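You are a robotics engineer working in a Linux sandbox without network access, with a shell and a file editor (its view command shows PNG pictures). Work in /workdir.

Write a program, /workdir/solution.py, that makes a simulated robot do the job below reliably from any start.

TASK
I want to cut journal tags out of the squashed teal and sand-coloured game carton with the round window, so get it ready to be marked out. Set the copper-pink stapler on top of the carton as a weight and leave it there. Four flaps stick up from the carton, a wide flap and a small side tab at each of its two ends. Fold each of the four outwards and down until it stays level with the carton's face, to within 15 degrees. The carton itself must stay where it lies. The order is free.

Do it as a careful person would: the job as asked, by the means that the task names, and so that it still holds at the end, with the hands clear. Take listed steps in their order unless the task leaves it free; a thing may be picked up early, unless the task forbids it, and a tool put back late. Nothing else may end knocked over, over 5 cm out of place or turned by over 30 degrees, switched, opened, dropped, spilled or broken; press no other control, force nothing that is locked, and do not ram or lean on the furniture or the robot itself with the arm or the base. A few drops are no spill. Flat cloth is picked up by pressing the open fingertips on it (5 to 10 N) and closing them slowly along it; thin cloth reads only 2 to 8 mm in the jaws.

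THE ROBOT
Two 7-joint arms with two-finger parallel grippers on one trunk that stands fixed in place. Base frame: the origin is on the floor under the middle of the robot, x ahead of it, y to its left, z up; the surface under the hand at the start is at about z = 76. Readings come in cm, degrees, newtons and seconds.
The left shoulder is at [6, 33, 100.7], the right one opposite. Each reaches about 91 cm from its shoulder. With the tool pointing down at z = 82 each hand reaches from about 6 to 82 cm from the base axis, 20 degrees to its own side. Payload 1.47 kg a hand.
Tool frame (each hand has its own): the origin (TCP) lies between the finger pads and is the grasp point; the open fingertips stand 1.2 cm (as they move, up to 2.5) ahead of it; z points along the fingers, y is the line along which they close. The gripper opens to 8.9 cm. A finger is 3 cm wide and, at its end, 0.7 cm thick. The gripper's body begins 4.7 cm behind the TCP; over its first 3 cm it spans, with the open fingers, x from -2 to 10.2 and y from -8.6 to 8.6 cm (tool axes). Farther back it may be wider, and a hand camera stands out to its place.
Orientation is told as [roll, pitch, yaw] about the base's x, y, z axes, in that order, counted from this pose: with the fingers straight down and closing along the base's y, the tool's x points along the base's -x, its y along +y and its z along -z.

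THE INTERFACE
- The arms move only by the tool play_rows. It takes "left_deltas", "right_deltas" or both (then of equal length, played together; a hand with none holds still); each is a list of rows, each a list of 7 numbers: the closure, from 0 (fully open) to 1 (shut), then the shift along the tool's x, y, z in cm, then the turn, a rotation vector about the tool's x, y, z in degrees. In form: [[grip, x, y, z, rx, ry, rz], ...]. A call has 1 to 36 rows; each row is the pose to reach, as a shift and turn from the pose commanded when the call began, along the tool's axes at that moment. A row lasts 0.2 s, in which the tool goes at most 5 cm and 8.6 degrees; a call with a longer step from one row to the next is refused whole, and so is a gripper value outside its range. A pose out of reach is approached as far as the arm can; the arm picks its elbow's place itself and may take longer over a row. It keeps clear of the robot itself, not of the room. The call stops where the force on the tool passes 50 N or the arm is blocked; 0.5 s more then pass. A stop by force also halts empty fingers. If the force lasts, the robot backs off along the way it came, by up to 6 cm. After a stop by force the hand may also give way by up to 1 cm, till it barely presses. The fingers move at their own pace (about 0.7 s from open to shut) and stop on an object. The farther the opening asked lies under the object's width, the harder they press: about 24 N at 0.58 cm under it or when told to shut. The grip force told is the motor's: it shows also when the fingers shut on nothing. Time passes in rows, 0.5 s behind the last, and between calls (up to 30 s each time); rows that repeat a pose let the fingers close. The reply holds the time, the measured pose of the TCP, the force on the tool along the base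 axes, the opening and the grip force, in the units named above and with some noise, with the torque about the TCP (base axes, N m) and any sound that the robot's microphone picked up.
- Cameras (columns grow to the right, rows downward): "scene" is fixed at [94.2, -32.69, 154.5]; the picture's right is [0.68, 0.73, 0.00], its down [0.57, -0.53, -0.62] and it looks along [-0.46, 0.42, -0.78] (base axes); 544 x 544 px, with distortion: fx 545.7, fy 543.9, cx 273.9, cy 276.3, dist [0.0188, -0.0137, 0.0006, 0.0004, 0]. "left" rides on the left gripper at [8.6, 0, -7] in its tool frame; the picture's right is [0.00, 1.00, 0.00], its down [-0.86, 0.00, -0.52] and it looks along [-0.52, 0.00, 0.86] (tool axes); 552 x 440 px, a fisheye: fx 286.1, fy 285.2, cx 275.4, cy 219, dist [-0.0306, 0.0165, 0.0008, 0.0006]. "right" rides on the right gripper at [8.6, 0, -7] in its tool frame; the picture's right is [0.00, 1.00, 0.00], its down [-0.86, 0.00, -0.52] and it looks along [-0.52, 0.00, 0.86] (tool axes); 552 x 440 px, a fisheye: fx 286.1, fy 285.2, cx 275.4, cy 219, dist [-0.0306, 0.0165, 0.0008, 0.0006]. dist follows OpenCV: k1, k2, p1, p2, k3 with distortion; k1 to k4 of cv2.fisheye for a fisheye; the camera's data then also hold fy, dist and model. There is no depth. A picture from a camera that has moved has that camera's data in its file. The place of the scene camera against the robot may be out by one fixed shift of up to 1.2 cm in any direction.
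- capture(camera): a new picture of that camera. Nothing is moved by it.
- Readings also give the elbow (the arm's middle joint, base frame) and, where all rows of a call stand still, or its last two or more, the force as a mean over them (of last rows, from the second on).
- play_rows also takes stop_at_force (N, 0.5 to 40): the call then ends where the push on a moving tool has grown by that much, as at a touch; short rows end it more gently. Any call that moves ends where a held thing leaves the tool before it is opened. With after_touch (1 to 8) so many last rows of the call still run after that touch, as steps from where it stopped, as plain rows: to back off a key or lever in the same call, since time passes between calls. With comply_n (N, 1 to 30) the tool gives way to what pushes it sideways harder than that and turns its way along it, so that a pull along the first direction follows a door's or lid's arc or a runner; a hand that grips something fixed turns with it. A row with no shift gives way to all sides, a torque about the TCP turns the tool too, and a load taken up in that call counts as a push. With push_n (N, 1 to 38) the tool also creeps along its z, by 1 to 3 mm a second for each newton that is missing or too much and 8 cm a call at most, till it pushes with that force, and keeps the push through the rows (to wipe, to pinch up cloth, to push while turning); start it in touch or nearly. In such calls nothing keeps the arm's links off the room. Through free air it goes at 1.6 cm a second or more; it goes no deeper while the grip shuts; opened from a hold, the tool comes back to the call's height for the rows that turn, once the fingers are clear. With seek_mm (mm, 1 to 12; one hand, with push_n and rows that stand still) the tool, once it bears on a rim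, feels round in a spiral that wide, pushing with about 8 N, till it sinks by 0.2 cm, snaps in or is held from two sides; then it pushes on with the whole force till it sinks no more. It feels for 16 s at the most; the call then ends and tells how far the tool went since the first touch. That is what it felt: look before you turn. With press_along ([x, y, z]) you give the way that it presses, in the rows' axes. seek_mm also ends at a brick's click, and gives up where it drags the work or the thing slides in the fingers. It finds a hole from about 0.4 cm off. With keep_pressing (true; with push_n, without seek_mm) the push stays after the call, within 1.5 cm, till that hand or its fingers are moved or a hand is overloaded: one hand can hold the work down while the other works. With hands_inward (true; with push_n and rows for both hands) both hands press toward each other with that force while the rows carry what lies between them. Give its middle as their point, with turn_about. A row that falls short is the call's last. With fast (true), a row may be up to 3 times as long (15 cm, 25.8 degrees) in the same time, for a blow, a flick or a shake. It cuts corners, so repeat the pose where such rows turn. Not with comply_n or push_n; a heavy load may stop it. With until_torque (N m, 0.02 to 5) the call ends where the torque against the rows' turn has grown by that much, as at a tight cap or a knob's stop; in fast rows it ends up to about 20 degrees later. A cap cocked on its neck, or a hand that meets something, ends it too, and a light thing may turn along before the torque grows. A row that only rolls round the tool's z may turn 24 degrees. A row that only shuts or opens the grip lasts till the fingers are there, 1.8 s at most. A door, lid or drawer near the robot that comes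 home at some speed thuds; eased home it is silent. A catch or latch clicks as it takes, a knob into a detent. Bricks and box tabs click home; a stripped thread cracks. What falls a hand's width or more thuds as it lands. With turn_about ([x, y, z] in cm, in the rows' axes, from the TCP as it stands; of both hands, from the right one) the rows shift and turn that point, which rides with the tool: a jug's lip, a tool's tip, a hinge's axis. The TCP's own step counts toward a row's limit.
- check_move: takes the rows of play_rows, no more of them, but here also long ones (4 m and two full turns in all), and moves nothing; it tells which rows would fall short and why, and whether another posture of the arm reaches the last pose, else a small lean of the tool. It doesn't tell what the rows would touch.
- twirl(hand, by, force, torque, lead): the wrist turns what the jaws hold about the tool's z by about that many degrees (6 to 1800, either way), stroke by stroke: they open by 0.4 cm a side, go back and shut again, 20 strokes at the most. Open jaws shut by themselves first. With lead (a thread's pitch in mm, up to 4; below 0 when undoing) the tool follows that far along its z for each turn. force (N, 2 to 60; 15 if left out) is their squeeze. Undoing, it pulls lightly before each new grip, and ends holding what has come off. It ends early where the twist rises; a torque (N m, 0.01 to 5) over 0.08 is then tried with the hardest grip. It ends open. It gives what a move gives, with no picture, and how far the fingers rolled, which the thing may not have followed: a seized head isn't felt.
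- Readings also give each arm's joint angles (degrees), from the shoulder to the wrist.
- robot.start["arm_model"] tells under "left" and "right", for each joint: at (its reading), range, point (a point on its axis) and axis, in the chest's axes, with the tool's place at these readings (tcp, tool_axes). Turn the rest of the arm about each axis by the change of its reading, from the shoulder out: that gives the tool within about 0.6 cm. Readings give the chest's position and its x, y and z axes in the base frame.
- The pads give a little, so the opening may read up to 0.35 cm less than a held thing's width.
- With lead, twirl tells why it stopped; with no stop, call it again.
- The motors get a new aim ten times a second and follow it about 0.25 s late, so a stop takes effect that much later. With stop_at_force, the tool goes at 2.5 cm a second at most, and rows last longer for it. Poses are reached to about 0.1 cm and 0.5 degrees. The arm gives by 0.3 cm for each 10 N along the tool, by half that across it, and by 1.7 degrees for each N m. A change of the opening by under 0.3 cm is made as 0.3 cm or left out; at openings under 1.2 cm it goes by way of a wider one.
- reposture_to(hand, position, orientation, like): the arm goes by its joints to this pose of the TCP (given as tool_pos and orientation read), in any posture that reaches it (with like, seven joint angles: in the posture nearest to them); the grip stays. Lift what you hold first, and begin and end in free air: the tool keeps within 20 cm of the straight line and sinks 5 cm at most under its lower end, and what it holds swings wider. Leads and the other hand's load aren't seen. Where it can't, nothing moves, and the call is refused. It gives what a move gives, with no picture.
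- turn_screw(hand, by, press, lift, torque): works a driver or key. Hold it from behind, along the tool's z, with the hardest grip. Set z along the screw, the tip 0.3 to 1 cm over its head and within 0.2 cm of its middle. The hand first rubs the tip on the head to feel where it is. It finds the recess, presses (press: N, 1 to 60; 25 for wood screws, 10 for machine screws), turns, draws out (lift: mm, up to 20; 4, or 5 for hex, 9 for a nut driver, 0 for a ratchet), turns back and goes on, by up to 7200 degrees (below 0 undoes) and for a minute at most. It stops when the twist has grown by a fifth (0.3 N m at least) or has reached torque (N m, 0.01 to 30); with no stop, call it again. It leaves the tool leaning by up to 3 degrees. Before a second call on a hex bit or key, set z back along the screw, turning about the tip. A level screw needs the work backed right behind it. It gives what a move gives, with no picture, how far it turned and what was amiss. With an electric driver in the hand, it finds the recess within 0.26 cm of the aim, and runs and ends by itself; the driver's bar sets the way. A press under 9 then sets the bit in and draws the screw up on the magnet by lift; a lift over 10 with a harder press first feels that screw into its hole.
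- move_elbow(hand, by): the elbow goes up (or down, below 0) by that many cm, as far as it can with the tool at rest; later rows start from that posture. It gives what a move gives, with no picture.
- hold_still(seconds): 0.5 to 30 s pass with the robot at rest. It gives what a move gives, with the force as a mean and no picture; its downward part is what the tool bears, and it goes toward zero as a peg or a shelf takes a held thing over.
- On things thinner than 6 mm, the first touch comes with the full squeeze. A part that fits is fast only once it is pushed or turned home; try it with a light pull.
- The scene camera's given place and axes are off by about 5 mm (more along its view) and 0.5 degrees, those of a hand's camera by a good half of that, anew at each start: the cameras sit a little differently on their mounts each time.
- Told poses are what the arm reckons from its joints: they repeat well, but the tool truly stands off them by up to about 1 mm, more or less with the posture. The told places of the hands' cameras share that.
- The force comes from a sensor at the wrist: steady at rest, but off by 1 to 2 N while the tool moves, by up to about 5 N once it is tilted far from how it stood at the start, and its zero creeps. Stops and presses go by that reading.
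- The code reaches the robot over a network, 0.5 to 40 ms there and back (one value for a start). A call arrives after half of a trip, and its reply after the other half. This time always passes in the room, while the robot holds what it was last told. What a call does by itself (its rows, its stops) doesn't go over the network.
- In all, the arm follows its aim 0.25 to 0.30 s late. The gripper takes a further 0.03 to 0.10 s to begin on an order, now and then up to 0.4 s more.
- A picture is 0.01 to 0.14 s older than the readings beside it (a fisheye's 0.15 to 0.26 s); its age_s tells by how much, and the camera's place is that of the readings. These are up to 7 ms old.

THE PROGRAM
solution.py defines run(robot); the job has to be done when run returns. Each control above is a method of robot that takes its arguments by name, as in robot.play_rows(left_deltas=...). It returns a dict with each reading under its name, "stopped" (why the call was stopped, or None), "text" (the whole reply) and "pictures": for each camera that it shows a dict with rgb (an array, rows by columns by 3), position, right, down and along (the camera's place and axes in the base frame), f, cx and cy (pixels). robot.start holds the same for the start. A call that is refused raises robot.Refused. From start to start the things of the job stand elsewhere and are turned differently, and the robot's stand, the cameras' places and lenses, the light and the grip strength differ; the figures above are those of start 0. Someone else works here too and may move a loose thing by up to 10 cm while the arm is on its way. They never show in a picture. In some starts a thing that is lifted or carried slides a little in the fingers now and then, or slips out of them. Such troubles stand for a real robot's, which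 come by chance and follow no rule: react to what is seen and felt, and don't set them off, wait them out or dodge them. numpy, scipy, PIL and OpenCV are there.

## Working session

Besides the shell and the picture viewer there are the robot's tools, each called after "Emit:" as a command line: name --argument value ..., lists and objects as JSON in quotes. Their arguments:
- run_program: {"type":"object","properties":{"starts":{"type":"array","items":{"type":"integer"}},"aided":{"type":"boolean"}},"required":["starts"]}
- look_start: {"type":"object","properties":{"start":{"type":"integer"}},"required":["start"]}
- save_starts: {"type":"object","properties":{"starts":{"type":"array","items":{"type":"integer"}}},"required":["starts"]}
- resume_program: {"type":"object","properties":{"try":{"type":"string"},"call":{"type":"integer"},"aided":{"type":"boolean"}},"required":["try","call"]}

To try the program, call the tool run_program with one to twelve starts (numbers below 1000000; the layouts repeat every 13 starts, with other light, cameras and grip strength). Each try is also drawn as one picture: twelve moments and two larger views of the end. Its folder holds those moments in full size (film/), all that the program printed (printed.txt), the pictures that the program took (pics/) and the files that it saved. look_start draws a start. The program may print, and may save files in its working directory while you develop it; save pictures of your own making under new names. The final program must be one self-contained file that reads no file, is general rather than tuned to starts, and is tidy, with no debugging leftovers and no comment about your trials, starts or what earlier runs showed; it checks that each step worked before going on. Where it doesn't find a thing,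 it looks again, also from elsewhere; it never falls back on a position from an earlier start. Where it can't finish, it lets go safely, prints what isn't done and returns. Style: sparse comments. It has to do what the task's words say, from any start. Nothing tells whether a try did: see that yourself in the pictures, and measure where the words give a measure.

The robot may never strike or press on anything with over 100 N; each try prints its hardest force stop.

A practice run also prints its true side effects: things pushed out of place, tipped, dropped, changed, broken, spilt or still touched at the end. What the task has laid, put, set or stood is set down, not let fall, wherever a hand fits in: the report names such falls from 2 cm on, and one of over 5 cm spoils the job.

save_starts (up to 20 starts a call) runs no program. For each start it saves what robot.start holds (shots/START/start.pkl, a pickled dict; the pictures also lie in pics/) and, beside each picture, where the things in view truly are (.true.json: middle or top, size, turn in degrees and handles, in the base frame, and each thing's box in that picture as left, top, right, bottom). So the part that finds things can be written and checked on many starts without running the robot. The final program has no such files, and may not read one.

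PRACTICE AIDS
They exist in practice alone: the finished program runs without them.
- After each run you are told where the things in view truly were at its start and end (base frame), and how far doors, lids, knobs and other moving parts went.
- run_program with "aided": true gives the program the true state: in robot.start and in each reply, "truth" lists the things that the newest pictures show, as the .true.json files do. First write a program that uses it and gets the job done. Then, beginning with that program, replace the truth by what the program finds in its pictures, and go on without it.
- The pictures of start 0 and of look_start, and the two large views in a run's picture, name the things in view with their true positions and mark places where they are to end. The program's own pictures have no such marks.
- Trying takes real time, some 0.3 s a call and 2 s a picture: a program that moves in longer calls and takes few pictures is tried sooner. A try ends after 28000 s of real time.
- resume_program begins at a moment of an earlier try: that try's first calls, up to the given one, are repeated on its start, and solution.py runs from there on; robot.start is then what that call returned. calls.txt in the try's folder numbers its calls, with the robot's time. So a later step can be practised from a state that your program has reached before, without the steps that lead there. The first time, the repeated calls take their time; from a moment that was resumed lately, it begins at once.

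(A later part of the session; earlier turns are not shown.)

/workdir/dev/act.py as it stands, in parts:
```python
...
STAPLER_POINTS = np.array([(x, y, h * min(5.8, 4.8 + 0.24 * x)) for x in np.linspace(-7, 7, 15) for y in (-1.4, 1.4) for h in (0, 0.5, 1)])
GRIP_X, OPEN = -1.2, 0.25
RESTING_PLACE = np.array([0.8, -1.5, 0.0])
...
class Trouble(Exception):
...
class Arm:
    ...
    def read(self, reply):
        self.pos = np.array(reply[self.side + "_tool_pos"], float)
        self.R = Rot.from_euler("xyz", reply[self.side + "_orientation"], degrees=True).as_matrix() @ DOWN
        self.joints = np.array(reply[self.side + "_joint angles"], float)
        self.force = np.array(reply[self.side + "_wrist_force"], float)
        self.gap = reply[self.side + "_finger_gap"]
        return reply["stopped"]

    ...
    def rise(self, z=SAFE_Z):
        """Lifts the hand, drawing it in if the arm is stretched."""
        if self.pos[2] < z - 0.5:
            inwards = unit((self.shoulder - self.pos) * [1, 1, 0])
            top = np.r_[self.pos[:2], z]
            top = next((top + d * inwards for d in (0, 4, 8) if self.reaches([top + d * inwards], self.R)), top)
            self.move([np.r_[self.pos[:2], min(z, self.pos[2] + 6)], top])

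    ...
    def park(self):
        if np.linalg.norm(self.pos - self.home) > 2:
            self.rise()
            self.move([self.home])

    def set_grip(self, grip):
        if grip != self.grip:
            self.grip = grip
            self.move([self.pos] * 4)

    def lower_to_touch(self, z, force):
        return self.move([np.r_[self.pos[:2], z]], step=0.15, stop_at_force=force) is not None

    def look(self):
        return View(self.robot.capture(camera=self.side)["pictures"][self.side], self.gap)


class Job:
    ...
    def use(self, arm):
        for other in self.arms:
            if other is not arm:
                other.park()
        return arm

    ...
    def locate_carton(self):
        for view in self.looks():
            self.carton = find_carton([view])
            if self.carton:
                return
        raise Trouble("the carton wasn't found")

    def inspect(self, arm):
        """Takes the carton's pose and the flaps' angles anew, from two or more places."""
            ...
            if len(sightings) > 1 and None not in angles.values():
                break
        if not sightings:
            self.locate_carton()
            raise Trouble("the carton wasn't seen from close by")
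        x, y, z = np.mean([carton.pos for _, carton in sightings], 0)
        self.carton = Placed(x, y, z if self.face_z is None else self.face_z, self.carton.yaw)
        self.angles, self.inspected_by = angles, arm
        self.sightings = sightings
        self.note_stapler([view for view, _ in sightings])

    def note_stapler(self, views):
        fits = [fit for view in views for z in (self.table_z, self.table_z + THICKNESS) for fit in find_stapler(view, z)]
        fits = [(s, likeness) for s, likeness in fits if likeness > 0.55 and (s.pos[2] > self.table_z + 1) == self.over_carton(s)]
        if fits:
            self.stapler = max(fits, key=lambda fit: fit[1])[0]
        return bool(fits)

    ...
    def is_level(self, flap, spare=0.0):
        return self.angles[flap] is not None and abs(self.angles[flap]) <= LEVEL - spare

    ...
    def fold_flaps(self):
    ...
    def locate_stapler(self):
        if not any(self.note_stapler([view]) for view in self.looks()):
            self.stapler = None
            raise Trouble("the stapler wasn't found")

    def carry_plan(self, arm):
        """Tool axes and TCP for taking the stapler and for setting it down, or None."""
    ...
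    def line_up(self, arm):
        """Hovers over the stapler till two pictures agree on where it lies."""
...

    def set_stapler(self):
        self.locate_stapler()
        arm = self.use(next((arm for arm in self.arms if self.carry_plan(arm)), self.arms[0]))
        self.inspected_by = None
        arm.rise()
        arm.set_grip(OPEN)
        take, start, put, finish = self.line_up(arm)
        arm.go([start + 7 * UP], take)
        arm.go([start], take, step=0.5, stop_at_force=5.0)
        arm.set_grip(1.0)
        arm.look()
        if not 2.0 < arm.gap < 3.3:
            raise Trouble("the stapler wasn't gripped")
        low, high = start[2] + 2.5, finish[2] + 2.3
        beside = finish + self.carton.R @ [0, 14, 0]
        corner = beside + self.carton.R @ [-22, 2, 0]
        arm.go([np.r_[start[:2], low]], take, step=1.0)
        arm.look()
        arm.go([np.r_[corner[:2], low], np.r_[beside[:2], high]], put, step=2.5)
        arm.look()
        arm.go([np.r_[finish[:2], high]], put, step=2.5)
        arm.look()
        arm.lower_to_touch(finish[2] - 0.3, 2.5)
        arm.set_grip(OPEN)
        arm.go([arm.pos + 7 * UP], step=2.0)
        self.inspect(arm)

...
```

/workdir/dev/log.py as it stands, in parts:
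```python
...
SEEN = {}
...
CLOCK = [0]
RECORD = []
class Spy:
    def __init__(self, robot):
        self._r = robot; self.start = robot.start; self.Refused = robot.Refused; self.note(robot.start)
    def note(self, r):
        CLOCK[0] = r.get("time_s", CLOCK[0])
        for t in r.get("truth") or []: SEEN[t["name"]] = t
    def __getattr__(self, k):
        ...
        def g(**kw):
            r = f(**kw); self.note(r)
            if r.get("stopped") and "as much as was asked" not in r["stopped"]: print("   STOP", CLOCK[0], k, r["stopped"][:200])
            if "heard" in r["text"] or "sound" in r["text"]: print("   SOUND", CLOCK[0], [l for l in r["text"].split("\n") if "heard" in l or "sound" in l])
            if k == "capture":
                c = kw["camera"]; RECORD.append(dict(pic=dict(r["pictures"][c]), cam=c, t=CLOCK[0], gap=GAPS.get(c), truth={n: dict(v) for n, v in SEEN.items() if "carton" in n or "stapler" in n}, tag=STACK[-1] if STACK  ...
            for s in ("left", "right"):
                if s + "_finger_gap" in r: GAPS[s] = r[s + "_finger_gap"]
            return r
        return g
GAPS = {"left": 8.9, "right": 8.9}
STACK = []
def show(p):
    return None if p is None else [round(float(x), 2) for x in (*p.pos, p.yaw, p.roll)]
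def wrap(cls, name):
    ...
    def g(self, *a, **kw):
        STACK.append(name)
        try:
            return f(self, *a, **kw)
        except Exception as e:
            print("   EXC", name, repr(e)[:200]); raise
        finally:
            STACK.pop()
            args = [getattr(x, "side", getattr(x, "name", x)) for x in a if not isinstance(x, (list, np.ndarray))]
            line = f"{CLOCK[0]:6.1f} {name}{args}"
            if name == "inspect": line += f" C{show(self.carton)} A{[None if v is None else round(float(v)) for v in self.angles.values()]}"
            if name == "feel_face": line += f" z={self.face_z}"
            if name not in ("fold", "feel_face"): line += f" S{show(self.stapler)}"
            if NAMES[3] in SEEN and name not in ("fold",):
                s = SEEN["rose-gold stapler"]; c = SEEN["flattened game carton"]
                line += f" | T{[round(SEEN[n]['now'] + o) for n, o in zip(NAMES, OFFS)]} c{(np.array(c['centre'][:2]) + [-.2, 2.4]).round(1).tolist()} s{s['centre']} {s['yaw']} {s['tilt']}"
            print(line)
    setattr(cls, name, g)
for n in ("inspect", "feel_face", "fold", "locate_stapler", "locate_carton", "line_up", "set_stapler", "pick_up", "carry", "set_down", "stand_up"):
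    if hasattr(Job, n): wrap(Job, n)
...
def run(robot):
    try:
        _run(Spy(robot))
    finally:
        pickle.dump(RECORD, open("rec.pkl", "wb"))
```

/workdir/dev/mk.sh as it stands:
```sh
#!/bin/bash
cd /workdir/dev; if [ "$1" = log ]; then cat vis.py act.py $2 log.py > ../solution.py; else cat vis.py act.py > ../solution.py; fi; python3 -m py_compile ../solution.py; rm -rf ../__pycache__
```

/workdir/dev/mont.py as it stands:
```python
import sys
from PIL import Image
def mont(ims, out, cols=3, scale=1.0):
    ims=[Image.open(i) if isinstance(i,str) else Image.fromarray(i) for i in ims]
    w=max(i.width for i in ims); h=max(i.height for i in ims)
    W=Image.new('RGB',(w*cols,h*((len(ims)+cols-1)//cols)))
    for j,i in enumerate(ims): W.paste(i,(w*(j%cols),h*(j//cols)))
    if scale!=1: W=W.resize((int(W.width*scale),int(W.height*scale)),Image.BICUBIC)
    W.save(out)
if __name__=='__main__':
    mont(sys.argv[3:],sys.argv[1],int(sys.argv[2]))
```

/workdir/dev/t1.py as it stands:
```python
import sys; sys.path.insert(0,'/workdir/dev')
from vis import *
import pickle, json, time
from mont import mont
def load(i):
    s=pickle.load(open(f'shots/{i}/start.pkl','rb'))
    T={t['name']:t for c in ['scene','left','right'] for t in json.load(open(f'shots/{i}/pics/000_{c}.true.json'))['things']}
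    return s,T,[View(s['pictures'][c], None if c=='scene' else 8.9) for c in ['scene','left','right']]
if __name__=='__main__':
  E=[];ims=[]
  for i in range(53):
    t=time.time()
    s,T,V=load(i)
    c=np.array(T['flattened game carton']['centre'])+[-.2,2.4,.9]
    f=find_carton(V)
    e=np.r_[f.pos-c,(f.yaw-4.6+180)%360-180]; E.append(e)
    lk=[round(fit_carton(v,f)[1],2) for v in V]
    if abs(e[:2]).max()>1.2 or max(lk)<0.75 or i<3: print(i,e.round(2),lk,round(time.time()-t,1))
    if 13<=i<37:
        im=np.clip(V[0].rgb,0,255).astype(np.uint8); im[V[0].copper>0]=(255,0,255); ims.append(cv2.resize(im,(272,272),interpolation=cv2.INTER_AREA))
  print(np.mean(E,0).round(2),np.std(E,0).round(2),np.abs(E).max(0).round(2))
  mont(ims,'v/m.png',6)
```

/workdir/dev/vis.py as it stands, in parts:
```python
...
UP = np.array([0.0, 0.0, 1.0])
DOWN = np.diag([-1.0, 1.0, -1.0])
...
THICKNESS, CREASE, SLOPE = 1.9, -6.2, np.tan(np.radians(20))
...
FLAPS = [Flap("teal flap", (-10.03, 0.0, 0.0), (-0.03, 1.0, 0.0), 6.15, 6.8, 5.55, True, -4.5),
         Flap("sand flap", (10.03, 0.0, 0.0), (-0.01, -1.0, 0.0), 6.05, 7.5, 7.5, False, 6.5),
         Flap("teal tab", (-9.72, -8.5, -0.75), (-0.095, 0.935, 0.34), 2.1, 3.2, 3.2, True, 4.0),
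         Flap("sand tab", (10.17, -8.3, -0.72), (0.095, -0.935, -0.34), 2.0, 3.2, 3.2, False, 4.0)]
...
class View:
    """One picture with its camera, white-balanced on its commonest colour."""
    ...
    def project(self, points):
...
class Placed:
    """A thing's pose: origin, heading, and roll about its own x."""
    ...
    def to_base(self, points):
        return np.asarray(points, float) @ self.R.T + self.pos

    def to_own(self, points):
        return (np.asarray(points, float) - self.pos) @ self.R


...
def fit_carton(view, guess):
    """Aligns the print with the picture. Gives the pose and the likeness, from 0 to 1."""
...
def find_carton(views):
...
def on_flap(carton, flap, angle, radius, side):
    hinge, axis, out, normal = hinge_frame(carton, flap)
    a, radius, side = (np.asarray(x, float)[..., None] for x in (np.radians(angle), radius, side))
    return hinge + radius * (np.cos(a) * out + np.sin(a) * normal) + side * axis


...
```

View /workdir/start0/pics/000_scene.png

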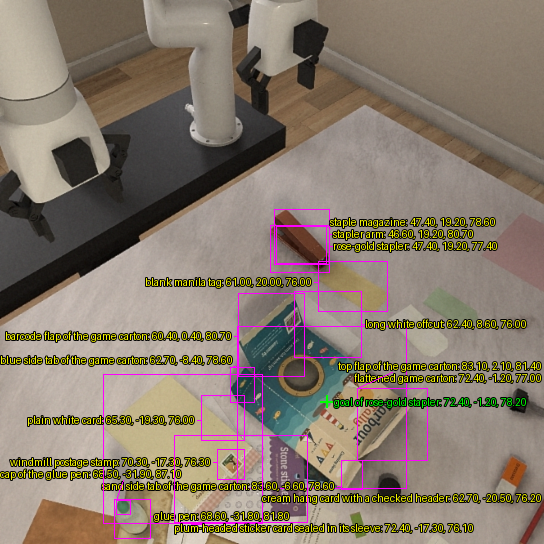

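```bash
cd /workdir/dev; cat > t5.py <<'EOF'
from t1 import *
import vis
NAMES = ["barcode flap of the game carton", "top flap of the game carton", "blue side tab of the game carton", "sand side tab of the game carton"]
OFFS = [-12, 6, 0, 0]
def recs(path, tag='inspect'):
    out=[]
    for r in pickle.load(open(path,'rb')):
        if r['tag']!=tag or r['cam']=='scene': continue
        v=View(r['pic'],r['gap']); T=r['truth']
        c=np.array(T['flattened game carton']['centre'])+[-.2,2.4,.9]
        f,l=fit_carton(v,Placed(*c,4.2))
        out.append((v,f,[T[n]['now']+o for n,o in zip(NAMES,OFFS)],r))
    return out
def drawflap(v,c,flap,a,size=70,scale=6):
    im=np.clip(v.rgb*1.2,0,255).astype(np.uint8); uv=v.project(on_flap(c,flap,30,flap.length/2,0))
    cr=cv2.resize(cv2.getRectSubPix(im,(size,size),tuple(map(float,uv))),None,fx=scale,fy=scale,interpolation=cv2.INTER_CUBIC)
    w,n=flap.half_width,flap.painted
    o=(v.project(on_flap(c,flap,np.array([a]*4),np.array([0,n,n,0]),np.array([-w,-w,w,w])))-uv+size/2)*scale-.5
    cv2.polylines(cr,[np.int32(o*16)],True,(255,0,255),1,cv2.LINE_AA,4)
    return cr
if __name__=='__main__':
    R=recs('runs/008_start1/rec.pkl')
    for v,c,A,r in R: print(r['t'],r['cam'],c.pos.round(2),round(c.yaw,1),A,v.pos.round(1))
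    ims=[drawflap(v,c,FLAPS[k],A[k],size=60) for k in (2,3) for v,c,A,r in [R[0],R[1],R[-2],R[-1]]]
    mont(ims,'v/m.png',4)
EOF
python3 t5.py
```

```text
12.7 left [72.16  0.96 78.01] 4.3 [58.0, 76.0, 70.0, 70.0] [ 65.4  12.  104.7]
14.7 left [72.17  0.99 78.04] 4.2 [58.0, 76.0, 70.0, 70.0] [ 75.3  12.8 104.6]
34.8 left [72.19  0.94 77.95] 4.4 [-5.5, 76.0, 70.0, 70.0] [ 64.3  12.3 104.9]
36.6 left [72.17  0.95 78.07] 4.2 [-5.5, 76.0, 70.0, 70.0] [ 74.4  13.3 105. ]
52.8 left [72.19  0.96 77.99] 4.3 [-5.6, 7.5, 70.0, 70.0] [ 64.4  12.4 105. ]
54.6 left [72.17  0.98 78.05] 4.1 [-5.6, 7.5, 70.0, 70.0] [ 74.4  13.2 104.8]
67.2 left [72.14  0.92 77.96] 3.9 [-5.7, 7.5, 6.8, 70.0] [ 64.4  12.5 104.7]
69.2 left [72.11  0.92 78.01] 3.8 [-5.7, 7.5, 6.8, 70.0] [ 74.4  13.3 105. ]
81.9 right [71.96  1.18 77.31] 3.9 [-5.7, 7.5, 6.8, 70.0] [ 64.4  12.4 105. ]
83.9 right [72.02  1.2  77.29] 3.9 [-5.7, 7.5, 6.8, 70.0] [ 65.    3.4 105. ]
97.8 right [72.06  1.02 77.28] 4.0 [-5.7, 7.4, 6.8, 2.8] [ 64.3  12.6 104.9]
99.7 right [71.99  1.18 77.26] 4.1 [-5.7, 7.4, 6.8, 2.8] [ 64.9   3.5 105. ]
```

View /workdir/v/m.png

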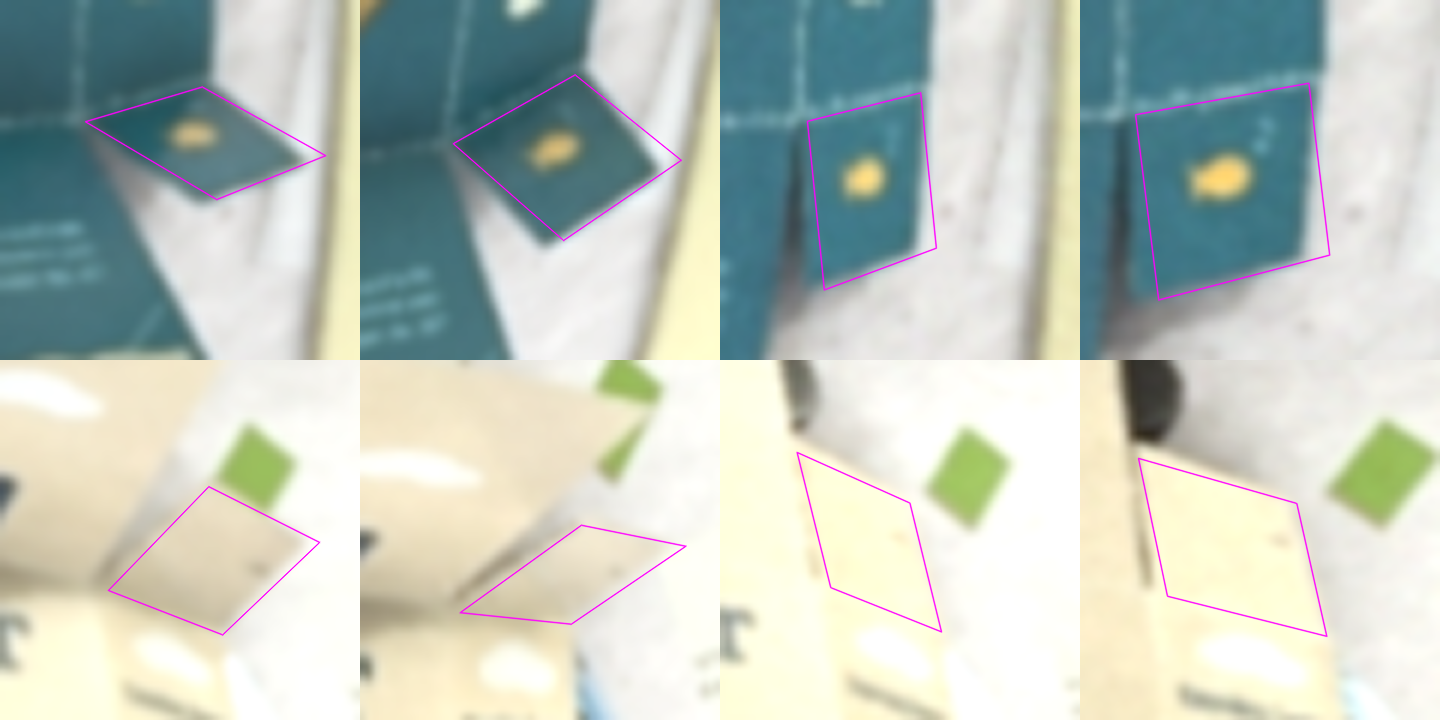

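```bash
cd /workdir/dev; python3 - <<'EOF'
import json,glob,collections,numpy as np
D=collections.defaultdict(list)
for i in range(13):
    T={t['name']:t for c in ['scene','left','right'] for t in json.load(open(f'shots/{i}/pics/000_{c}.true.json'))['things']}
    c=np.array(T['flattened game carton']['centre'][:2])
    print(i,c,T['rose-gold stapler']['centre'],T['rose-gold stapler']['yaw'])
    for n,t in T.items():
        if 'size' in t: D[n].append((*(np.array(t['centre'][:2])-c).round(1),t['size'],t['foot_top_z'][1]))
for n,v in D.items(): print(n,len(v),[float(x) for x in v[0][:2]],v[0][2:], np.ptp([x[:2] for x in v],axis=0).round(1))
EOF
sed -n 1,200p ../runs/008_start1/calls.txt | tail -25 | cut -c1-200
```

```text
0 [72.4 -1.2] [47.4, 19.2, 77.4] 179.0
1 [72.4 -1.2] [47.0, -5.4, 77.4] 171.0
2 [67.4 -6.2] [25.6, 10.8, 77.4] 61.0
3 [67.4 -1.2] [35.7, 11.5, 77.4] 155.0
4 [67.4  3.8] [40.2, 21.8, 77.4] -65.0
5 [67.4 -1.2] [38.1, 0.4, 77.4] 26.0
6 [67.4 -1.2] [35.6, -7.7, 77.4] 79.0
7 [67.4 -1.2] [39.5, 13.0, 77.4] 133.0
8 [72.4 -1.2] [40.7, 7.7, 77.4] 29.0
9 [67.4 -1.2] [30.5, -2.0, 77.4] 79.0
10 [67.4 -1.2] [28.3, 12.9, 77.4] -109.0
11 [72.4 -1.2] [40.1, -9.9, 77.4] 158.0
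12 [67.4 -1.2] [24.9, -6.7, 77.4] -114.0
rose-gold stapler 13 [-25.0, 20.4] ([14.0, 2.8, 2.9], 78.9) [17.5 29.1]
flattened game carton 13 [0.0, 0.0] ([18.5, 21.9, 2.0], 78.0) [0. 0.]
cap of the glue pen 13 [-3.9, -30.7] ([1.4, 1.4, 1.9], 88.1) [0. 0.]
blank manila tag 12 [-11.4, 21.2] ([6.0, 12.0, 0.0], 76.0) [0. 0.]
cream hang card with a checked header 13 [-9.7, -19.3] ([12.5, 20.9, 0.0], 76.4) [0. 0.]
plain white card 13 [-7.1, -18.1] ([12.4, 12.2, 0.0], 76.1) [0. 0.]
long white offcut 9 [-10.0, 9.8] ([7.7, 15.1, 0.0], 76.0) [0. 0.]
glue pen 13 [-3.8, -30.6] ([3.6, 2.9, 11.4], 87.5) [0. 0.]
windmill postage stamp 10 [-2.1, -16.1] ([3.0, 3.0, 0.0], 76.4) [0. 0.]
plum-headed sticker card sealed in its sleeve 4 [0.0, -16.1] ([18.1, 11.4, 0.1], 76.2) [0. 0.]
aged tan card 9 [-3.5, -30.3] ([6.7, 10.8, 0.0], 76.2) [0. 0.]
brown kraft card 4 [-6.4, -37.7] ([10.5, 17.2, 0.0], 76.0) [0. 0.]
blank ivory tag 4 [2.6, 22.2] ([5.5, 10.0, 0.0], 76.0) [0. 0.]
blank sage tag 4 [3.6, 30.2] ([5.0, 9.0, 0.0], 76.0) [0. 0.]
binder clip 1 [22.6, 23.2] ([3.2, 5.3, 1.7], 77.7) [0. 0.]
43 81.9 s play_rows
44 81.9 s capture
45 83.9 s play_rows
46 83.9 s capture
47 86.5 s play_rows
48 88.3 s play_rows
49 92.3 s play_rows
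50 93.7 s play_rows
51 95.2 s play_rows
52 97.8 s play_rows
53 97.8 s capture
54 99.7 s play_rows
55 99.7 s capture
56 100.2 s capture
57 101.5 s play_rows
58 104.9 s play_rows
59 106.8 s play_rows
60 110.6 s play_rows
61 110.6 s capture
62 111.8 s play_rows
63 111.8 s capture
64 113.1 s play_rows
65 116.6 s play_rows
66 118.8 s play_rows
67 118.8 s capture
```

```bash
cd /workdir/dev; python3 - <<'EOF'
s=open('act.py').read()
i=s.index("    def set_stapler(self):")
s=s[:i]+'''    def pick_up(self):
        self.locate_stapler()
        arm = self.use(next((arm for arm in self.arms if self.carry_plan(arm)), self.arms[0]))
        self.inspected_by = None
        arm.rise()
        arm.set_grip(OPEN)
        take, start, put, finish = self.line_up(arm)
        arm.go([start + 7 * UP], take)
        arm.go([start], take, step=0.5, stop_at_force=5.0)
        arm.look()
        arm.set_grip(1.0)
        if not arm.holds():
            raise Trouble("the stapler wasn't gripped")
        arm.look()
        return arm, put, finish

    def carry(self, arm, R, finish):
        """Brings the stapler low over the table and onto the carton from the side that has no flap."""
        low, high = finish[2] - THICKNESS + LIFT, finish[2] + LIFT
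        u, v, _ = self.carton.to_own(arm.pos)

        def go(spots, z, R):
            arm.go([np.r_[self.carton.to_base([*spot, 0])[:2], z] for spot in spots], R, step=2.0)
            if not arm.holds():
                raise Trouble("the stapler slipped")

        arm.go([arm.pos + LIFT * UP], step=1.0)
        arm.look()
        if not (abs(u) < 12 and abs(v) < 15):
            outside = np.sign(u) * 27
            if abs(u) < 27 and v < 14:
                go([(outside, v)], low, arm.R)
            go([(outside, max(14, v))] if v < 14 else [(u, v)], low, R)
            arm.look()
            go([(0, 14)], low, R)
        arm.look()
        arm.go([np.r_[arm.pos[:2], high]], R, step=1.0)
        go([self.carton.to_own(finish)[:2]], high, R)
        arm.look()

    def let_go(self, arm):
        """Sets down what the hand holds, if anything, and lifts the hand clear."""
        if arm.holds():
            arm.lower_to_touch(self.table_z + 2.0, 2.5)
        if arm.gap > 1.0:
            arm.set_grip(min(arm.grip, OPEN))
        arm.rise()

    def set_stapler(self):
        arm, R, finish = self.pick_up()
        self.carry(arm, R, finish)
        self.let_go(arm)
        self.inspect(arm)

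    def stapler_rests(self):
        if self.stapler is None or self.stapler.pos[2] < self.table_z + 1:
            return False
        ends = self.carton.to_own(self.stapler.to_base([[-7, 0, 0], [7, 0, 0]]))
        return bool(np.all(np.abs(ends[:, 0]) < 10) and np.all(np.abs(ends[:, 1] + 1.0) < 5) and ends[:, 1].mean() < 1.5)

    def undone(self):
        return ([f"the {flap.name} isn't level" for flap in FLAPS if not self.is_level(flap)]
                + ([] if self.stapler_rests() else ["the stapler isn't on the carton"]))

    def work(self):
        if self.carton is None:
            self.locate_carton()
        self.inspect(self.inspected_by or self.arms[0])
        self.fold_flaps()
        if not self.stapler_rests():
            self.set_stapler()

    def do(self):
        pictures = self.robot.start["pictures"]
        views = [View(pictures["scene"])] + [View(pictures[arm.side], arm.gap) for arm in self.arms]
        self.carton = find_carton(views)
        if self.carton:
            self.note_stapler(views)
        for _ in range(6):
            try:
                self.work()
                if not self.undone():
                    break
            except (Trouble, self.robot.Refused) as trouble:
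                print(f"Trying again: {trouble}")
                for arm in self.arms:
                    self.let_go(arm)
        for arm in self.arms:
            arm.park()
        for point in self.undone():
            print(f"Not done: {point}")


def run(robot):
    Job(robot).do()
'''
s=s.replace('''    def look(self):
        return View(''','''    def holds(self):
        return self.grip == 1.0 and self.gap > 1.5

    def look(self):
        return View(''')
s=s.replace("GRIP_X, OPEN = -1.2, 0.25","GRIP_X, OPEN, LIFT = -1.2, 0.25, 2.0")
s=s.replace("        self.sightings = sightings\n","")
open('act.py','w').write(s)

s=open('log.py').read()
s=s.replace('''            for s in ("left", "right"):
                if s + "_finger_gap" in r: GAPS[s] = r[s + "_finger_gap"]
''','''            for s in ("left", "right"):
                if s + "_finger_gap" in r: GAPS[s] = r[s + "_finger_gap"]
            if STACK and STACK[-1] in ("pick_up", "carry", "let_go", "set_down") and "rose-gold stapler" in SEEN:
                for s in ("left", "right"):
                    if (kw.get("camera") == s or s + "_deltas" in kw) and r[s + "_tool_pos"][2] < 88:
                        t = SEEN["rose-gold stapler"]; R = Rot.from_euler("xyz", r[s + "_orientation"], degrees=True).as_matrix() @ DOWN
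                        print(f"      {CLOCK[0]:6.1f} {STACK[-1]} {k[:4]} tcp{r[s + '_tool_pos']} gap{r[s + '_finger_gap']} F{r[s + '_wrist_force']} M{r[s + '_moment']} inhand{((np.array(t['centre']) - r[s + '_tool_pos']) @ R).round(1).tolist()} z{t['centre'][2]} tilt{t['tilt']} arm{SEEN['stapler arm']['now']}")
''')
s=s.replace('"set_down", "stand_up"','"set_down", "stand_up", "let_go"')
s=s.replace('''dict(pic=dict(r["pictures"][c]), cam=c,''','''dict(pic=dict(r["pictures"][c]), cam=c, tcp=r.get(c + "_tool_pos"), ori=r.get(c + "_orientation"),''')
open('log.py','w').write(s)
EOF
./mk.sh log
```

```text
(no output)
```

Emit:
run_program --starts '[1,2,4]' --aided true

```text
start 1: the program crashed; ended at 115 s after 66 calls; force stops 0; side effects: none; picture: runs/009_start1/film.png
truly, at the start (base frame, cm): rose-gold stapler middle [47.0, -5.4, 77.4], turned 171.0 degrees; flattened game carton middle [72.4, -1.2, 77.0], turned -90.0 degrees; barcode flap of the game carton middle [60.4, 0.4, 80.7], turned to 70.0 degrees (shut -5.0, open 150.0); blue side tab of the game carton middle [62.7, -8.4, 78.6], turned to 70.0 degrees (shut -5.0, open 150.0); top flap of the game carton middle [83.1, 2.1, 81.4], turned to 70.0 degrees (shut -5.0, open 150.0); sand side tab of the game carton middle [83.6, -6.6, 78.6], turned to 70.0 degrees (shut -5.0, open 150.0); stapler arm middle [46.2, -5.2, 80.7], turned to -0.0 degrees (shut 0.0, open 7.0); cap of the glue pen middle [68.5, -31.9, 87.1], turned -116.0 degrees; staple magazine middle [46.9, -5.4, 78.6], turned to -0.0 degrees (shut 0.0, open 4.0); cream hang card with a checked header middle [62.7, -20.5, 76.2], turned -85.0 degrees; glue pen middle [68.6, -31.8, 81.8], turned -116.0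 degrees; plain white card middle [65.3, -19.3, 76.0], turned -97.0 degrees; blank manila tag middle [61.0, 20.0, 76.0], turned -84.0 degrees; aged tan card middle [68.9, -31.5, 76.1], turned -135.0 degrees; brown kraft card middle [66.0, -38.9, 76.0], turned -56.0 degrees; windmill postage stamp middle [70.3, -17.3, 76.3], turned -86.0 degrees
truly, at the end (base frame, cm): rose-gold stapler middle [47.0, -5.4, 77.4], turned 171.0 degrees; flattened game carton middle [72.4, -1.2, 77.0], turned -90.0 degrees; barcode flap of the game carton middle [58.8, 0.3, 77.6], turned to 6.8 degrees (shut -5.0, open 150.0); blue side tab of the game carton middle [61.6, -8.1, 77.4], turned to 8.4 degrees (shut -5.0, open 150.0); top flap of the game carton middle [85.9, 2.1, 78.2], turned to 0.6 degrees (shut -5.0, open 150.0); sand side tab of the game carton middle [84.5, -6.0, 77.3], turned to 1.8 degrees (shut -5.0, open 150.0); staple magazine middle [46.9, -5.4, 78.6], turned to -0.0 degrees (shut 0.0, open 4.0); stapler arm middle [46.2, -5.2, 80.7], turned to -0.0 degrees (shut 0.0, open 7.0); long white offcut middle [62.4, 8.6, 76.0], turned -89.0 degrees; cream hang card with a checked header middle [62.7, -20.5, 76.2], turned -85.0 degrees; plain white card middle [65.3, -19.3, 76.0], turned -97.0 degrees; windmill postage stamp middle [70.3, -17.3, 76.3], turned -86.0 degrees; plum-headed sticker card sealed in its sleeve middle [72.4, -17.3, 76.1], turned -132.0 degrees; blank manila tag middle [61.0, 20.0, 76.0], turned -84.0 degrees; landscape picture card middle [78.7, -7.8, 76.0], turned -51.0 degrees; aged tan card middle [68.9, -31.5, 76.1], turned -135.0 degrees
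truly, parts that move: barcode flap of the game carton turns from -5 (shut) to 150 (open) degrees: 70 at the start, 6.8 to 70 on the way, 6.8 at the end; blue side tab of the game carton turns from -5 (shut) to 150 (open) degrees: 70 at the start, 8.4 to 70 on the way, 8.4 at the end; top flap of the game carton turns from -5 (shut) to 150 (open) degrees: 70 at the start, 0.6 to 70 on the way, 0.6 at the end; sand side tab of the game carton turns from -5 (shut) to 150 (open) degrees: 70 at the start, 1.8 to 70 on the way, 1.8 at the end; stapler arm turns from 0 (shut) to 7 (open) degrees: -0 at the start, -0 to -0 on the way, -0 at the end; staple magazine turns from 0 (shut) to 4 (open) degrees: -0 at the start, -0 to -0 on the way, -0 at the end
, 4.0]
  82.1 inspect['right'] C[72.03, 1.19, 77.93, 3.7, 0.0] A[-7, 8, -3, 65] S[47.49, -5.78, 76.0, 352.25, 0.0] | T[-5, 7, 8, 70] c[72.2, 1.2] s[47.0, -5.4, 77.4] 171.0 0
  97.6 inspect['right'] C[72.03, 1.16, 77.93, 3.93, 0.0] A[-7, 8, -3, 5] S[47.49, -5.78, 76.0, 352.25, 0.0] | T[-5, 7, 8, 2] c[72.2, 1.2] s[47.0, -5.4, 77.4] 171.0 0
  97.6 fold['sand tab', 4.0]
  97.6 locate_stapler[] S[47.52, -5.79, 76.03, 352.24, 0.0] | T[-5, 7, 8, 2] c[72.2, 1.2] s[47.0, -5.4, 77.4] 171.0 0
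 110.0 line_up['left'] S[46.92, -5.39, 76.03, 170.28, 0.0] | T[-5, 7, 8, 2] c[72.2, 1.2] s[47.0, -5.4, 77.4] 171.0 0
       111.2 pick_up play tcp[48.05, -5.63, 86.17] gap6.65 F[-0.4, -0.6, 0.6] M[0.07, -0.03, 0.02] inhand[-3.7, -0.0, 8.0] z77.4 tilt0 arm-0.0
       114.9 pick_up play tcp[48.12, -5.61, 79.14] gap6.65 F[-0.4, -0.4, 0.3] M[0.05, -0.03, 0.02] inhand[-1.6, -0.0, 1.3] z77.4 tilt0 arm-0.0
   EXC pick_up KeyError('left_tool_pos')
 114.9 pick_up[] S[46.92, -5.39, 76.03, 170.28, 0.0] | T[-5, 7, 8, 2] c[72.2, 1.2] s[47.0, -5.4, 77.4] 171.0 0
   EXC set_stapler KeyError('left_tool_pos')
 114.9 set_stapler[] S[46.92, -5.39, 76.03, 170.28, 0.0] | T[-5, 7, 8, 2] c[72.2, 1.2] s[47.0, -5.4, 77.4] 171.0 0
Traceback (most recent call last):
  File "solution.py", line 822, in run
    _run(Spy(robot))
    ~~~~^^^^^^^^^^^^
  File "solution.py", line 761, in run
    Job(robot).do()
    ~~~~~~~~~~~~~^^
  File "solution.py", line 747, in do
    self.work()
    ~~~~~~~~~^^
  File "solution.py", line 737, in work
    self.set_stapler()
    ~~~~~~~~~~~~~~~~^^
  File "solution.py", line 802, in g
    return f(self, *a, **kw)
  File "solution.py", line 716, in set_stapler
    arm, R, finish = self.pick_up()
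                     ~~~~~~~~~~~~^^
  File "solution.py", line 802, in g
    return f(self, *a, **kw)
  File "solution.py", line 676, in pick_up
    arm.look()
    ~~~~~~~~^^
  File "solution.py", line 468, in look
    return View(self.robot.capture(camera=self.side)["pictures"][self.side], self.gap)
                ~~~~~~~~~~~~~~~~~~^^^^^^^^^^^^^^^^^^
  File "solution.py", line 788, in g
    if (kw.get("camera") == s or s + "_deltas" in kw) and r[s + "_tool_pos"][2] < 88:
                                                          ~^^^^^^^^^^^^^^^^^
KeyError: 'left_tool_pos'

start 2: the program crashed; ended at 116 s after 66 calls; force stops 0; side effects: none; picture: runs/009_start2/film.png
truly, at the start (base frame, cm): rose-gold stapler middle [25.6, 10.8, 77.4], turned 61.0 degrees; flattened game carton middle [67.4, -6.2, 77.0], turned -90.0 degrees; barcode flap of the game carton middle [55.4, -4.6, 80.7], turned to 70.0 degrees (shut -5.0, open 150.0); blue side tab of the game carton middle [57.7, -13.4, 78.6], turned to 70.0 degrees (shut -5.0, open 150.0); top flap of the game carton middle [78.1, -2.9, 81.4], turned to 70.0 degrees (shut -5.0, open 150.0); sand side tab of the game carton middle [78.6, -11.6, 78.6], turned to 70.0 degrees (shut -5.0, open 150.0); cap of the glue pen middle [63.5, -36.9, 87.1], turned -116.0 degrees; glue pen middle [63.6, -36.8, 81.8], turned -116.0 degrees; cream hang card with a checked header middle [57.7, -25.5, 76.2], turned -85.0 degrees; plain white card middle [60.3, -24.3, 76.0], turned -97.0 degrees; windmill postage stamp middle [65.3, -22.3, 76.3], turned -86.0 degrees; plum-headed sticker card sealed in its sleeve middle [67.4, -22.3, 76.1], turned -132.0 degrees; aged tan card middle [63.9, -36.5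, 76.1], turned -135.0 degrees; thin torn strip middle [69.2, -34.9, 76.0], its own corners [[67.9, -33.0, 76.0], [69.6, -37.3, 76.0], [69.9, -37.3, 76.0], [69.6, -34.7, 76.0]], 100% lying open; strip of tape backing middle [66.2, -37.7, 76.2], its own corners [[65.3, -36.5, 76.3], [66.3, -39.2, 76.2], [67.1, -39.0, 76.2], [65.9, -36.2, 76.3]], 100% lying open; blank manila tag middle [56.0, 15.0, 76.0], turned -84.0 degrees
truly, at the end (base frame, cm): rose-gold stapler middle [25.6, 10.8, 77.4], turned 61.0 degrees; flattened game carton middle [67.4, -6.2, 77.0], turned -90.0 degrees; barcode flap of the game carton middle [53.8, -4.8, 77.6], turned to 7.9 degrees (shut -5.0, open 150.0); blue side tab of the game carton middle [56.6, -13.2, 77.3], turned to 7.6 degrees (shut -5.0, open 150.0); top flap of the game carton middle [80.8, -2.8, 78.3], turned to 1.1 degrees (shut -5.0, open 150.0); sand side tab of the game carton middle [79.5, -11.0, 77.4], turned to 5.6 degrees (shut -5.0, open 150.0); staple magazine middle [25.6, 10.9, 78.6], turned to -0.0 degrees (shut 0.0, open 4.0); stapler arm middle [26.0, 11.5, 80.7], turned to -0.0 degrees (shut 0.0, open 7.0); blank manila tag middle [56.0, 15.0, 76.0], turned -84.0 degrees; cap of the glue pen middle [63.5, -36.9, 87.1], turned -116.0 degrees; long white offcut middle [57.4, 3.6, 76.0], turned -89.0 degrees; glue pen middle [63.6, -36.8, 81.8], turned -116.0 degrees; cream hang card with a checked header middle [57.7, -25.5, 76.2], turned -85.0 degrees; brown kraft card middle [61.0, -43.9, 76.0], turned -56.0 degrees; aged tan card middle [63.9, -36.5, 76.1], turned -135.0 degrees; plain white card middle [60.3, -24.3, 76.0], turned -97.0 degrees
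truly, parts that move: barcode flap of the game carton turns from -5 (shut) to 150 (open) degrees: 70 at the start, 7.9 to 70 on the way, 7.9 at the end; blue side tab of the game carton turns from -5 (shut) to 150 (open) degrees: 70 at the start, 7.6 to 70 on the way, 7.6 at the end; top flap of the game carton turns from -5 (shut) to 150 (open) degrees: 70 at the start, 1.1 to 70 on the way, 1.1 at the end; sand side tab of the game carton turns from -5 (shut) to 150 (open) degrees: 70 at the start, 5.6 to 70 on the way, 5.6 at the end; stapler arm turns from 0 (shut) to 7 (open) degrees: -0 at the start, -0 to -0 on the way, -0 at the end; staple magazine turns from 0 (shut) to 4 (open) degrees: -0 at the start, -0 to -0 on the way, -0 at the end
d['teal tab', 4.0]
  83.2 inspect['right'] C[67.64, -3.84, 77.98, 4.02, 0.0] A[-7, 5, -2, 66] S[26.49, 11.13, 76.0, 56.6, 0.0] | T[-4, 7, 8, 70] c[67.2, -3.8] s[25.6, 10.8, 77.4] 61.0 0
  99.2 inspect['right'] C[67.61, -3.86, 77.98, 4.33, 0.0] A[-7, 6, -2, 8] S[26.49, 11.13, 76.0, 56.6, 0.0] | T[-4, 7, 8, 6] c[67.2, -3.8] s[25.6, 10.8, 77.4] 61.0 0
  99.2 fold['sand tab', 4.0]
  99.2 locate_stapler[] S[26.62, 11.16, 76.08, 56.44, 0.0] | T[-4, 7, 8, 6] c[67.2, -3.8] s[25.6, 10.8, 77.4] 61.0 0
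 110.7 line_up['left'] S[25.73, 10.85, 76.08, 61.32, 0.0] | T[-4, 7, 8, 6] c[67.2, -3.8] s[25.6, 10.8, 77.4] 61.0 0
       112.0 pick_up play tcp[25.08, 9.75, 86.09] gap6.6 F[0.2, 0.3, -0.2] M[-0.04, 0.05, 0.01] inhand[-0.7, -0.0, 8.7] z77.4 tilt0 arm-0.0
       115.5 pick_up play tcp[25.19, 9.85, 79.2] gap6.63 F[0.4, 0.3, -0.2] M[-0.04, 0.07, 0.02] inhand[0.6, -0.1, 2.0] z77.4 tilt0 arm-0.0
   EXC pick_up KeyError('left_tool_pos')
 115.5 pick_up[] S[25.73, 10.85, 76.08, 61.32, 0.0] | T[-4, 7, 8, 6] c[67.2, -3.8] s[25.6, 10.8, 77.4] 61.0 0
   EXC set_stapler KeyError('left_tool_pos')
 115.5 set_stapler[] S[25.73, 10.85, 76.08, 61.32, 0.0] | T[-4, 7, 8, 6] c[67.2, -3.8] s[25.6, 10.8, 77.4] 61.0 0
Traceback (most recent call last):
  File "solution.py", line 822, in run
    _run(Spy(robot))
    ~~~~^^^^^^^^^^^^
  File "solution.py", line 761, in run
    Job(robot).do()
    ~~~~~~~~~~~~~^^
  File "solution.py", line 747, in do
    self.work()
    ~~~~~~~~~^^
  File "solution.py", line 737, in work
    self.set_stapler()
    ~~~~~~~~~~~~~~~~^^
  File "solution.py", line 802, in g
    return f(self, *a, **kw)
  File "solution.py", line 716, in set_stapler
    arm, R, finish = self.pick_up()
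                     ~~~~~~~~~~~~^^
  File "solution.py", line 802, in g
    return f(self, *a, **kw)
  File "solution.py", line 676, in pick_up
    arm.look()
    ~~~~~~~~^^
  File "solution.py", line 468, in look
    return View(self.robot.capture(camera=self.side)["pictures"][self.side], self.gap)
                ~~~~~~~~~~~~~~~~~~^^^^^^^^^^^^^^^^^^
  File "solution.py", line 788, in g
    if (kw.get("camera") == s or s + "_deltas" in kw) and r[s + "_tool_pos"][2] < 88:
                                                          ~^^^^^^^^^^^^^^^^^
KeyError: 'left_tool_pos'

start 4: the program crashed; ended at 96 s after 57 calls; force stops 0; side effects: none; picture: runs/009_start4/film.png
truly, at the start (base frame, cm): rose-gold stapler middle [40.2, 21.8, 77.4], turned -65.0 degrees; flattened game carton middle [67.4, 3.8, 77.0], turned -90.0 degrees; barcode flap of the game carton middle [55.4, 5.4, 80.7], turned to 70.0 degrees (shut -5.0, open 150.0); blue side tab of the game carton middle [57.7, -3.4, 78.6], turned to 70.0 degrees (shut -5.0, open 150.0); top flap of the game carton middle [78.1, 7.1, 81.4], turned to 70.0 degrees (shut -5.0, open 150.0); sand side tab of the game carton middle [78.6, -1.6, 78.6], turned to 70.0 degrees (shut -5.0, open 150.0); blank manila tag middle [56.0, 25.0, 76.0], turned -84.0 degrees; stapler arm middle [40.6, 21.1, 80.7], turned to -0.0 degrees (shut 0.0, open 7.0); staple magazine middle [40.3, 21.8, 78.6], turned to -0.0 degrees (shut 0.0, open 4.0); blank ivory tag middle [70.0, 26.0, 76.0], turned -98.0 degrees; blank sage tag middle [71.0, 34.0, 76.0], turned -86.0 degrees; long white offcut middle [57.4, 13.6, 76.0], turned -89.0 degrees; cap of the glue pen middle [63.5, -26.9, 87.1], turned -116.0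 degrees; cream hang card with a checked header middle [57.7, -15.5, 76.2], turned -85.0 degrees; plain white card middle [60.3, -14.3, 76.0], turned -97.0 degrees; glue pen middle [63.6, -26.8, 81.8], turned -116.0 degrees
truly, at the end (base frame, cm): rose-gold stapler middle [40.2, 21.8, 77.4], turned -65.0 degrees; flattened game carton middle [67.4, 3.8, 77.0], turned -90.0 degrees; barcode flap of the game carton middle [53.8, 5.1, 77.6], turned to 7.2 degrees (shut -5.0, open 150.0); blue side tab of the game carton middle [56.7, -3.3, 77.3], turned to 6.2 degrees (shut -5.0, open 150.0); top flap of the game carton middle [80.8, 7.3, 78.3], turned to 1.7 degrees (shut -5.0, open 150.0); sand side tab of the game carton middle [79.6, -0.9, 77.4], turned to 7.2 degrees (shut -5.0, open 150.0); staple magazine middle [40.3, 21.8, 78.6], turned to -0.0 degrees (shut 0.0, open 4.0); stapler arm middle [40.6, 21.1, 80.7], turned to -0.0 degrees (shut 0.0, open 7.0); blank manila tag middle [56.0, 25.0, 76.0], turned -84.0 degrees; long white offcut middle [57.4, 13.6, 76.0], turned -89.0 degrees; blank ivory tag middle [70.0, 26.0, 76.0], turned -98.0 degrees; blank sage tag middle [71.0, 34.0, 76.0], turned -86.0 degrees; cap of the glue pen middle [63.5, -26.9, 87.1], turned -116.0 degrees; strip of white gauze middle [49.5, -58.0, 76.1], its own corners [[47.3, -51.0, 76.1], [48.1, -65.5, 76.0], [51.7, -65.3, 76.0], [50.7, -50.6, 76.2]], 96% lying open; glue pen middle [63.6, -26.8, 81.8], turned -116.0 degrees; brown kraft card middle [61.0, -33.9, 76.0], turned -56.0 degrees
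truly, parts that move: barcode flap of the game carton turns from -5 (shut) to 150 (open) degrees: 70 at the start, 7.2 to 70 on the way, 7.2 at the end; blue side tab of the game carton turns from -5 (shut) to 150 (open) degrees: 70 at the start, 6.2 to 70 on the way, 6.2 at the end; top flap of the game carton turns from -5 (shut) to 150 (open) degrees: 70 at the start, 1.7 to 70 on the way, 1.7 at the end; sand side tab of the game carton turns from -5 (shut) to 150 (open) degrees: 70 at the start, 7.2 to 70 on the way, 7.2 at the end; stapler arm turns from 0 (shut) to 7 (open) degrees: -0 at the start, -0 to -0 on the way, -0 at the end; staple magazine turns from 0 (shut) to 4 (open) degrees: -0 at the start, -0 to -0 on the way, -0 at the end
inspect['left'] C[66.89, 5.89, 77.81, 4.08, 0.0] A[-7, 6, -3, 66] S[39.78, 21.52, 76.0, 296.85, 0.0] | T[-5, 8, 6, 70] c[67.2, 6.2] s[40.2, 21.8, 77.4] -65.0 0
  67.2 fold['teal tab', 4.0]
  83.0 inspect['left'] C[66.92, 5.9, 77.81, 4.54, 0.0] A[-7, 6, -3, 9] S[39.78, 21.52, 76.0, 296.85, 0.0] | T[-5, 8, 6, 7] c[67.2, 6.2] s[40.2, 21.8, 77.4] -65.0 0
  83.0 fold['sand tab', 4.0]
  83.0 locate_stapler[] S[41.3, 22.53, 75.91, 297.75, 0.0] | T[-5, 8, 6, 7] c[67.2, 6.2] s[40.2, 21.8, 77.4] -65.0 0
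  91.0 line_up['left'] S[40.02, 22.11, 75.91, 294.34, 0.0] | T[-5, 8, 6, 7] c[67.2, 6.2] s[40.2, 21.8, 77.4] -65.0 0
        92.2 pick_up play tcp[39.51, 23.2, 85.88] gap6.6 F[0.2, 0.0, 0.1] M[0.0, 0.03, 0.0] inhand[0.7, -0.0, 8.6] z77.4 tilt0 arm-0.0
        95.9 pick_up play tcp[39.56, 23.16, 78.82] gap6.6 F[0.2, -0.3, 0.0] M[0.04, 0.03, 0.01] inhand[1.4, -0.0, 1.6] z77.4 tilt0 arm-0.0
   EXC pick_up KeyError('left_tool_pos')
  95.9 pick_up[] S[40.02, 22.11, 75.91, 294.34, 0.0] | T[-5, 8, 6, 7] c[67.2, 6.2] s[40.2, 21.8, 77.4] -65.0 0
   EXC set_stapler KeyError('left_tool_pos')
  95.9 set_stapler[] S[40.02, 22.11, 75.91, 294.34, 0.0] | T[-5, 8, 6, 7] c[67.2, 6.2] s[40.2, 21.8, 77.4] -65.0 0
Traceback (most recent call last):
  File "solution.py", line 822, in run
    _run(Spy(robot))
    ~~~~^^^^^^^^^^^^
  File "solution.py", line 761, in run
    Job(robot).do()
    ~~~~~~~~~~~~~^^
  File "solution.py", line 747, in do
    self.work()
    ~~~~~~~~~^^
  File "solution.py", line 737, in work
    self.set_stapler()
    ~~~~~~~~~~~~~~~~^^
  File "solution.py", line 802, in g
    return f(self, *a, **kw)
  File "solution.py", line 716, in set_stapler
    arm, R, finish = self.pick_up()
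                     ~~~~~~~~~~~~^^
  File "solution.py", line 802, in g
    return f(self, *a, **kw)
  File "solution.py", line 676, in pick_up
    arm.look()
    ~~~~~~~~^^
  File "solution.py", line 468, in look
    return View(self.robot.capture(camera=self.side)["pictures"][self.side], self.gap)
                ~~~~~~~~~~~~~~~~~~^^^^^^^^^^^^^^^^^^
  File "solution.py", line 788, in g
    if (kw.get("camera") == s or s + "_deltas" in kw) and r[s + "_tool_pos"][2] < 88:
                                                          ~^^^^^^^^^^^^^^^^^
KeyError: 'left_tool_pos'
```

```bash
cd /workdir/dev; python3 - <<'EOF'
s=open('log.py').read()
s=s.replace("r = f(**kw); self.note(r)\n","r0 = f(**kw); self.note(r0); LAST.update(r0); r = dict(LAST, stopped=r0.get('stopped'))\n")
s=s.replace("            return r\n","            return r0\n")
s=s.replace("STACK = []\n","STACK = []\nLAST = {}\n")
s=s.replace("self.note(robot.start)\n","self.note(robot.start); LAST.update(robot.start)\n")
s=s.replace("            print(line)\n","            LOG.append(line)\n")
s=s.replace('print(f"      {CLOCK','LOG.append(f"      {CLOCK').replace('print("   EXC", name, repr(e)[:200])','LOG.append(f"   EXC {name} {repr(e)[:200]}")')
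s=s.replace("LAST = {}\n","LAST = {}\nLOG = []\n")
s=s.replace('''        pickle.dump(RECORD''','''        open("log.txt", "w").write("\\n".join(LOG) + "\\n")
        pickle.dump(RECORD''')
open('log.py','w').write(s)
EOF
./mk.sh log; tail -4 ../runs/009_start1/calls.txt; cat log.py | sed -n 8,35p
```

```text
63 110.0 s capture
64 111.2 s play_rows
65 114.9 s play_rows
66 114.9 s capture
RECORD = []
class Spy:
    def __init__(self, robot):
        self._r = robot; self.start = robot.start; self.Refused = robot.Refused; self.note(robot.start); LAST.update(robot.start)
    def note(self, r):
        CLOCK[0] = r.get("time_s", CLOCK[0])
        for t in r.get("truth") or []: SEEN[t["name"]] = t
    def __getattr__(self, k):
        f = getattr(self._r, k)
        def g(**kw):
            r0 = f(**kw); self.note(r0); LAST.update(r0); r = dict(LAST, stopped=r0.get('stopped'))
            if r.get("stopped") and "as much as was asked" not in r["stopped"]: print("   STOP", CLOCK[0], k, r["stopped"][:200])
            if "heard" in r["text"] or "sound" in r["text"]: print("   SOUND", CLOCK[0], [l for l in r["text"].split("\n") if "heard" in l or "sound" in l])
            if k == "capture":
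                c = kw["camera"]; RECORD.append(dict(pic=dict(r["pictures"][c]), cam=c, tcp=r.get(c + "_tool_pos"), ori=r.get(c + "_orientation"), t=CLOCK[0], gap=GAPS.get(c), truth={n: dict(v) for n, v in SEEN.items() if "carton" in n or "stapler" in n}, tag=STACK[-1] if STACK else ""))
            for s in ("left", "right"):
                if s + "_finger_gap" in r: GAPS[s] = r[s + "_finger_gap"]
            if STACK and STACK[-1] in ("pick_up", "carry", "let_go", "set_down") and "rose-gold stapler" in SEEN:
                for s in ("left", "right"):
                    if (kw.get("camera") == s or s + "_deltas" in kw) and r[s + "_tool_pos"][2] < 88:
                        t = SEEN["rose-gold stapler"]; R = Rot.from_euler("xyz", r[s + "_orientation"], degrees=True).as_matrix() @ DOWN
                        LOG.append(f"      {CLOCK[0]:6.1f} {STACK[-1]} {k[:4]} tcp{r[s + '_tool_pos']} gap{r[s + '_finger_gap']} F{r[s + '_wrist_force']} M{r[s + '_moment']} inhand{((np.array(t['centre']) - r[s + '_tool_pos']) @ R).round(1).tolist()} z{t['centre'][2]} tilt{t['tilt']} arm{SEEN['stapler arm']['now']}")
            return r0
        return g
GAPS = {"left": 8.9, "right": 8.9}
STACK = []
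LAST = {}
LOG = []
```

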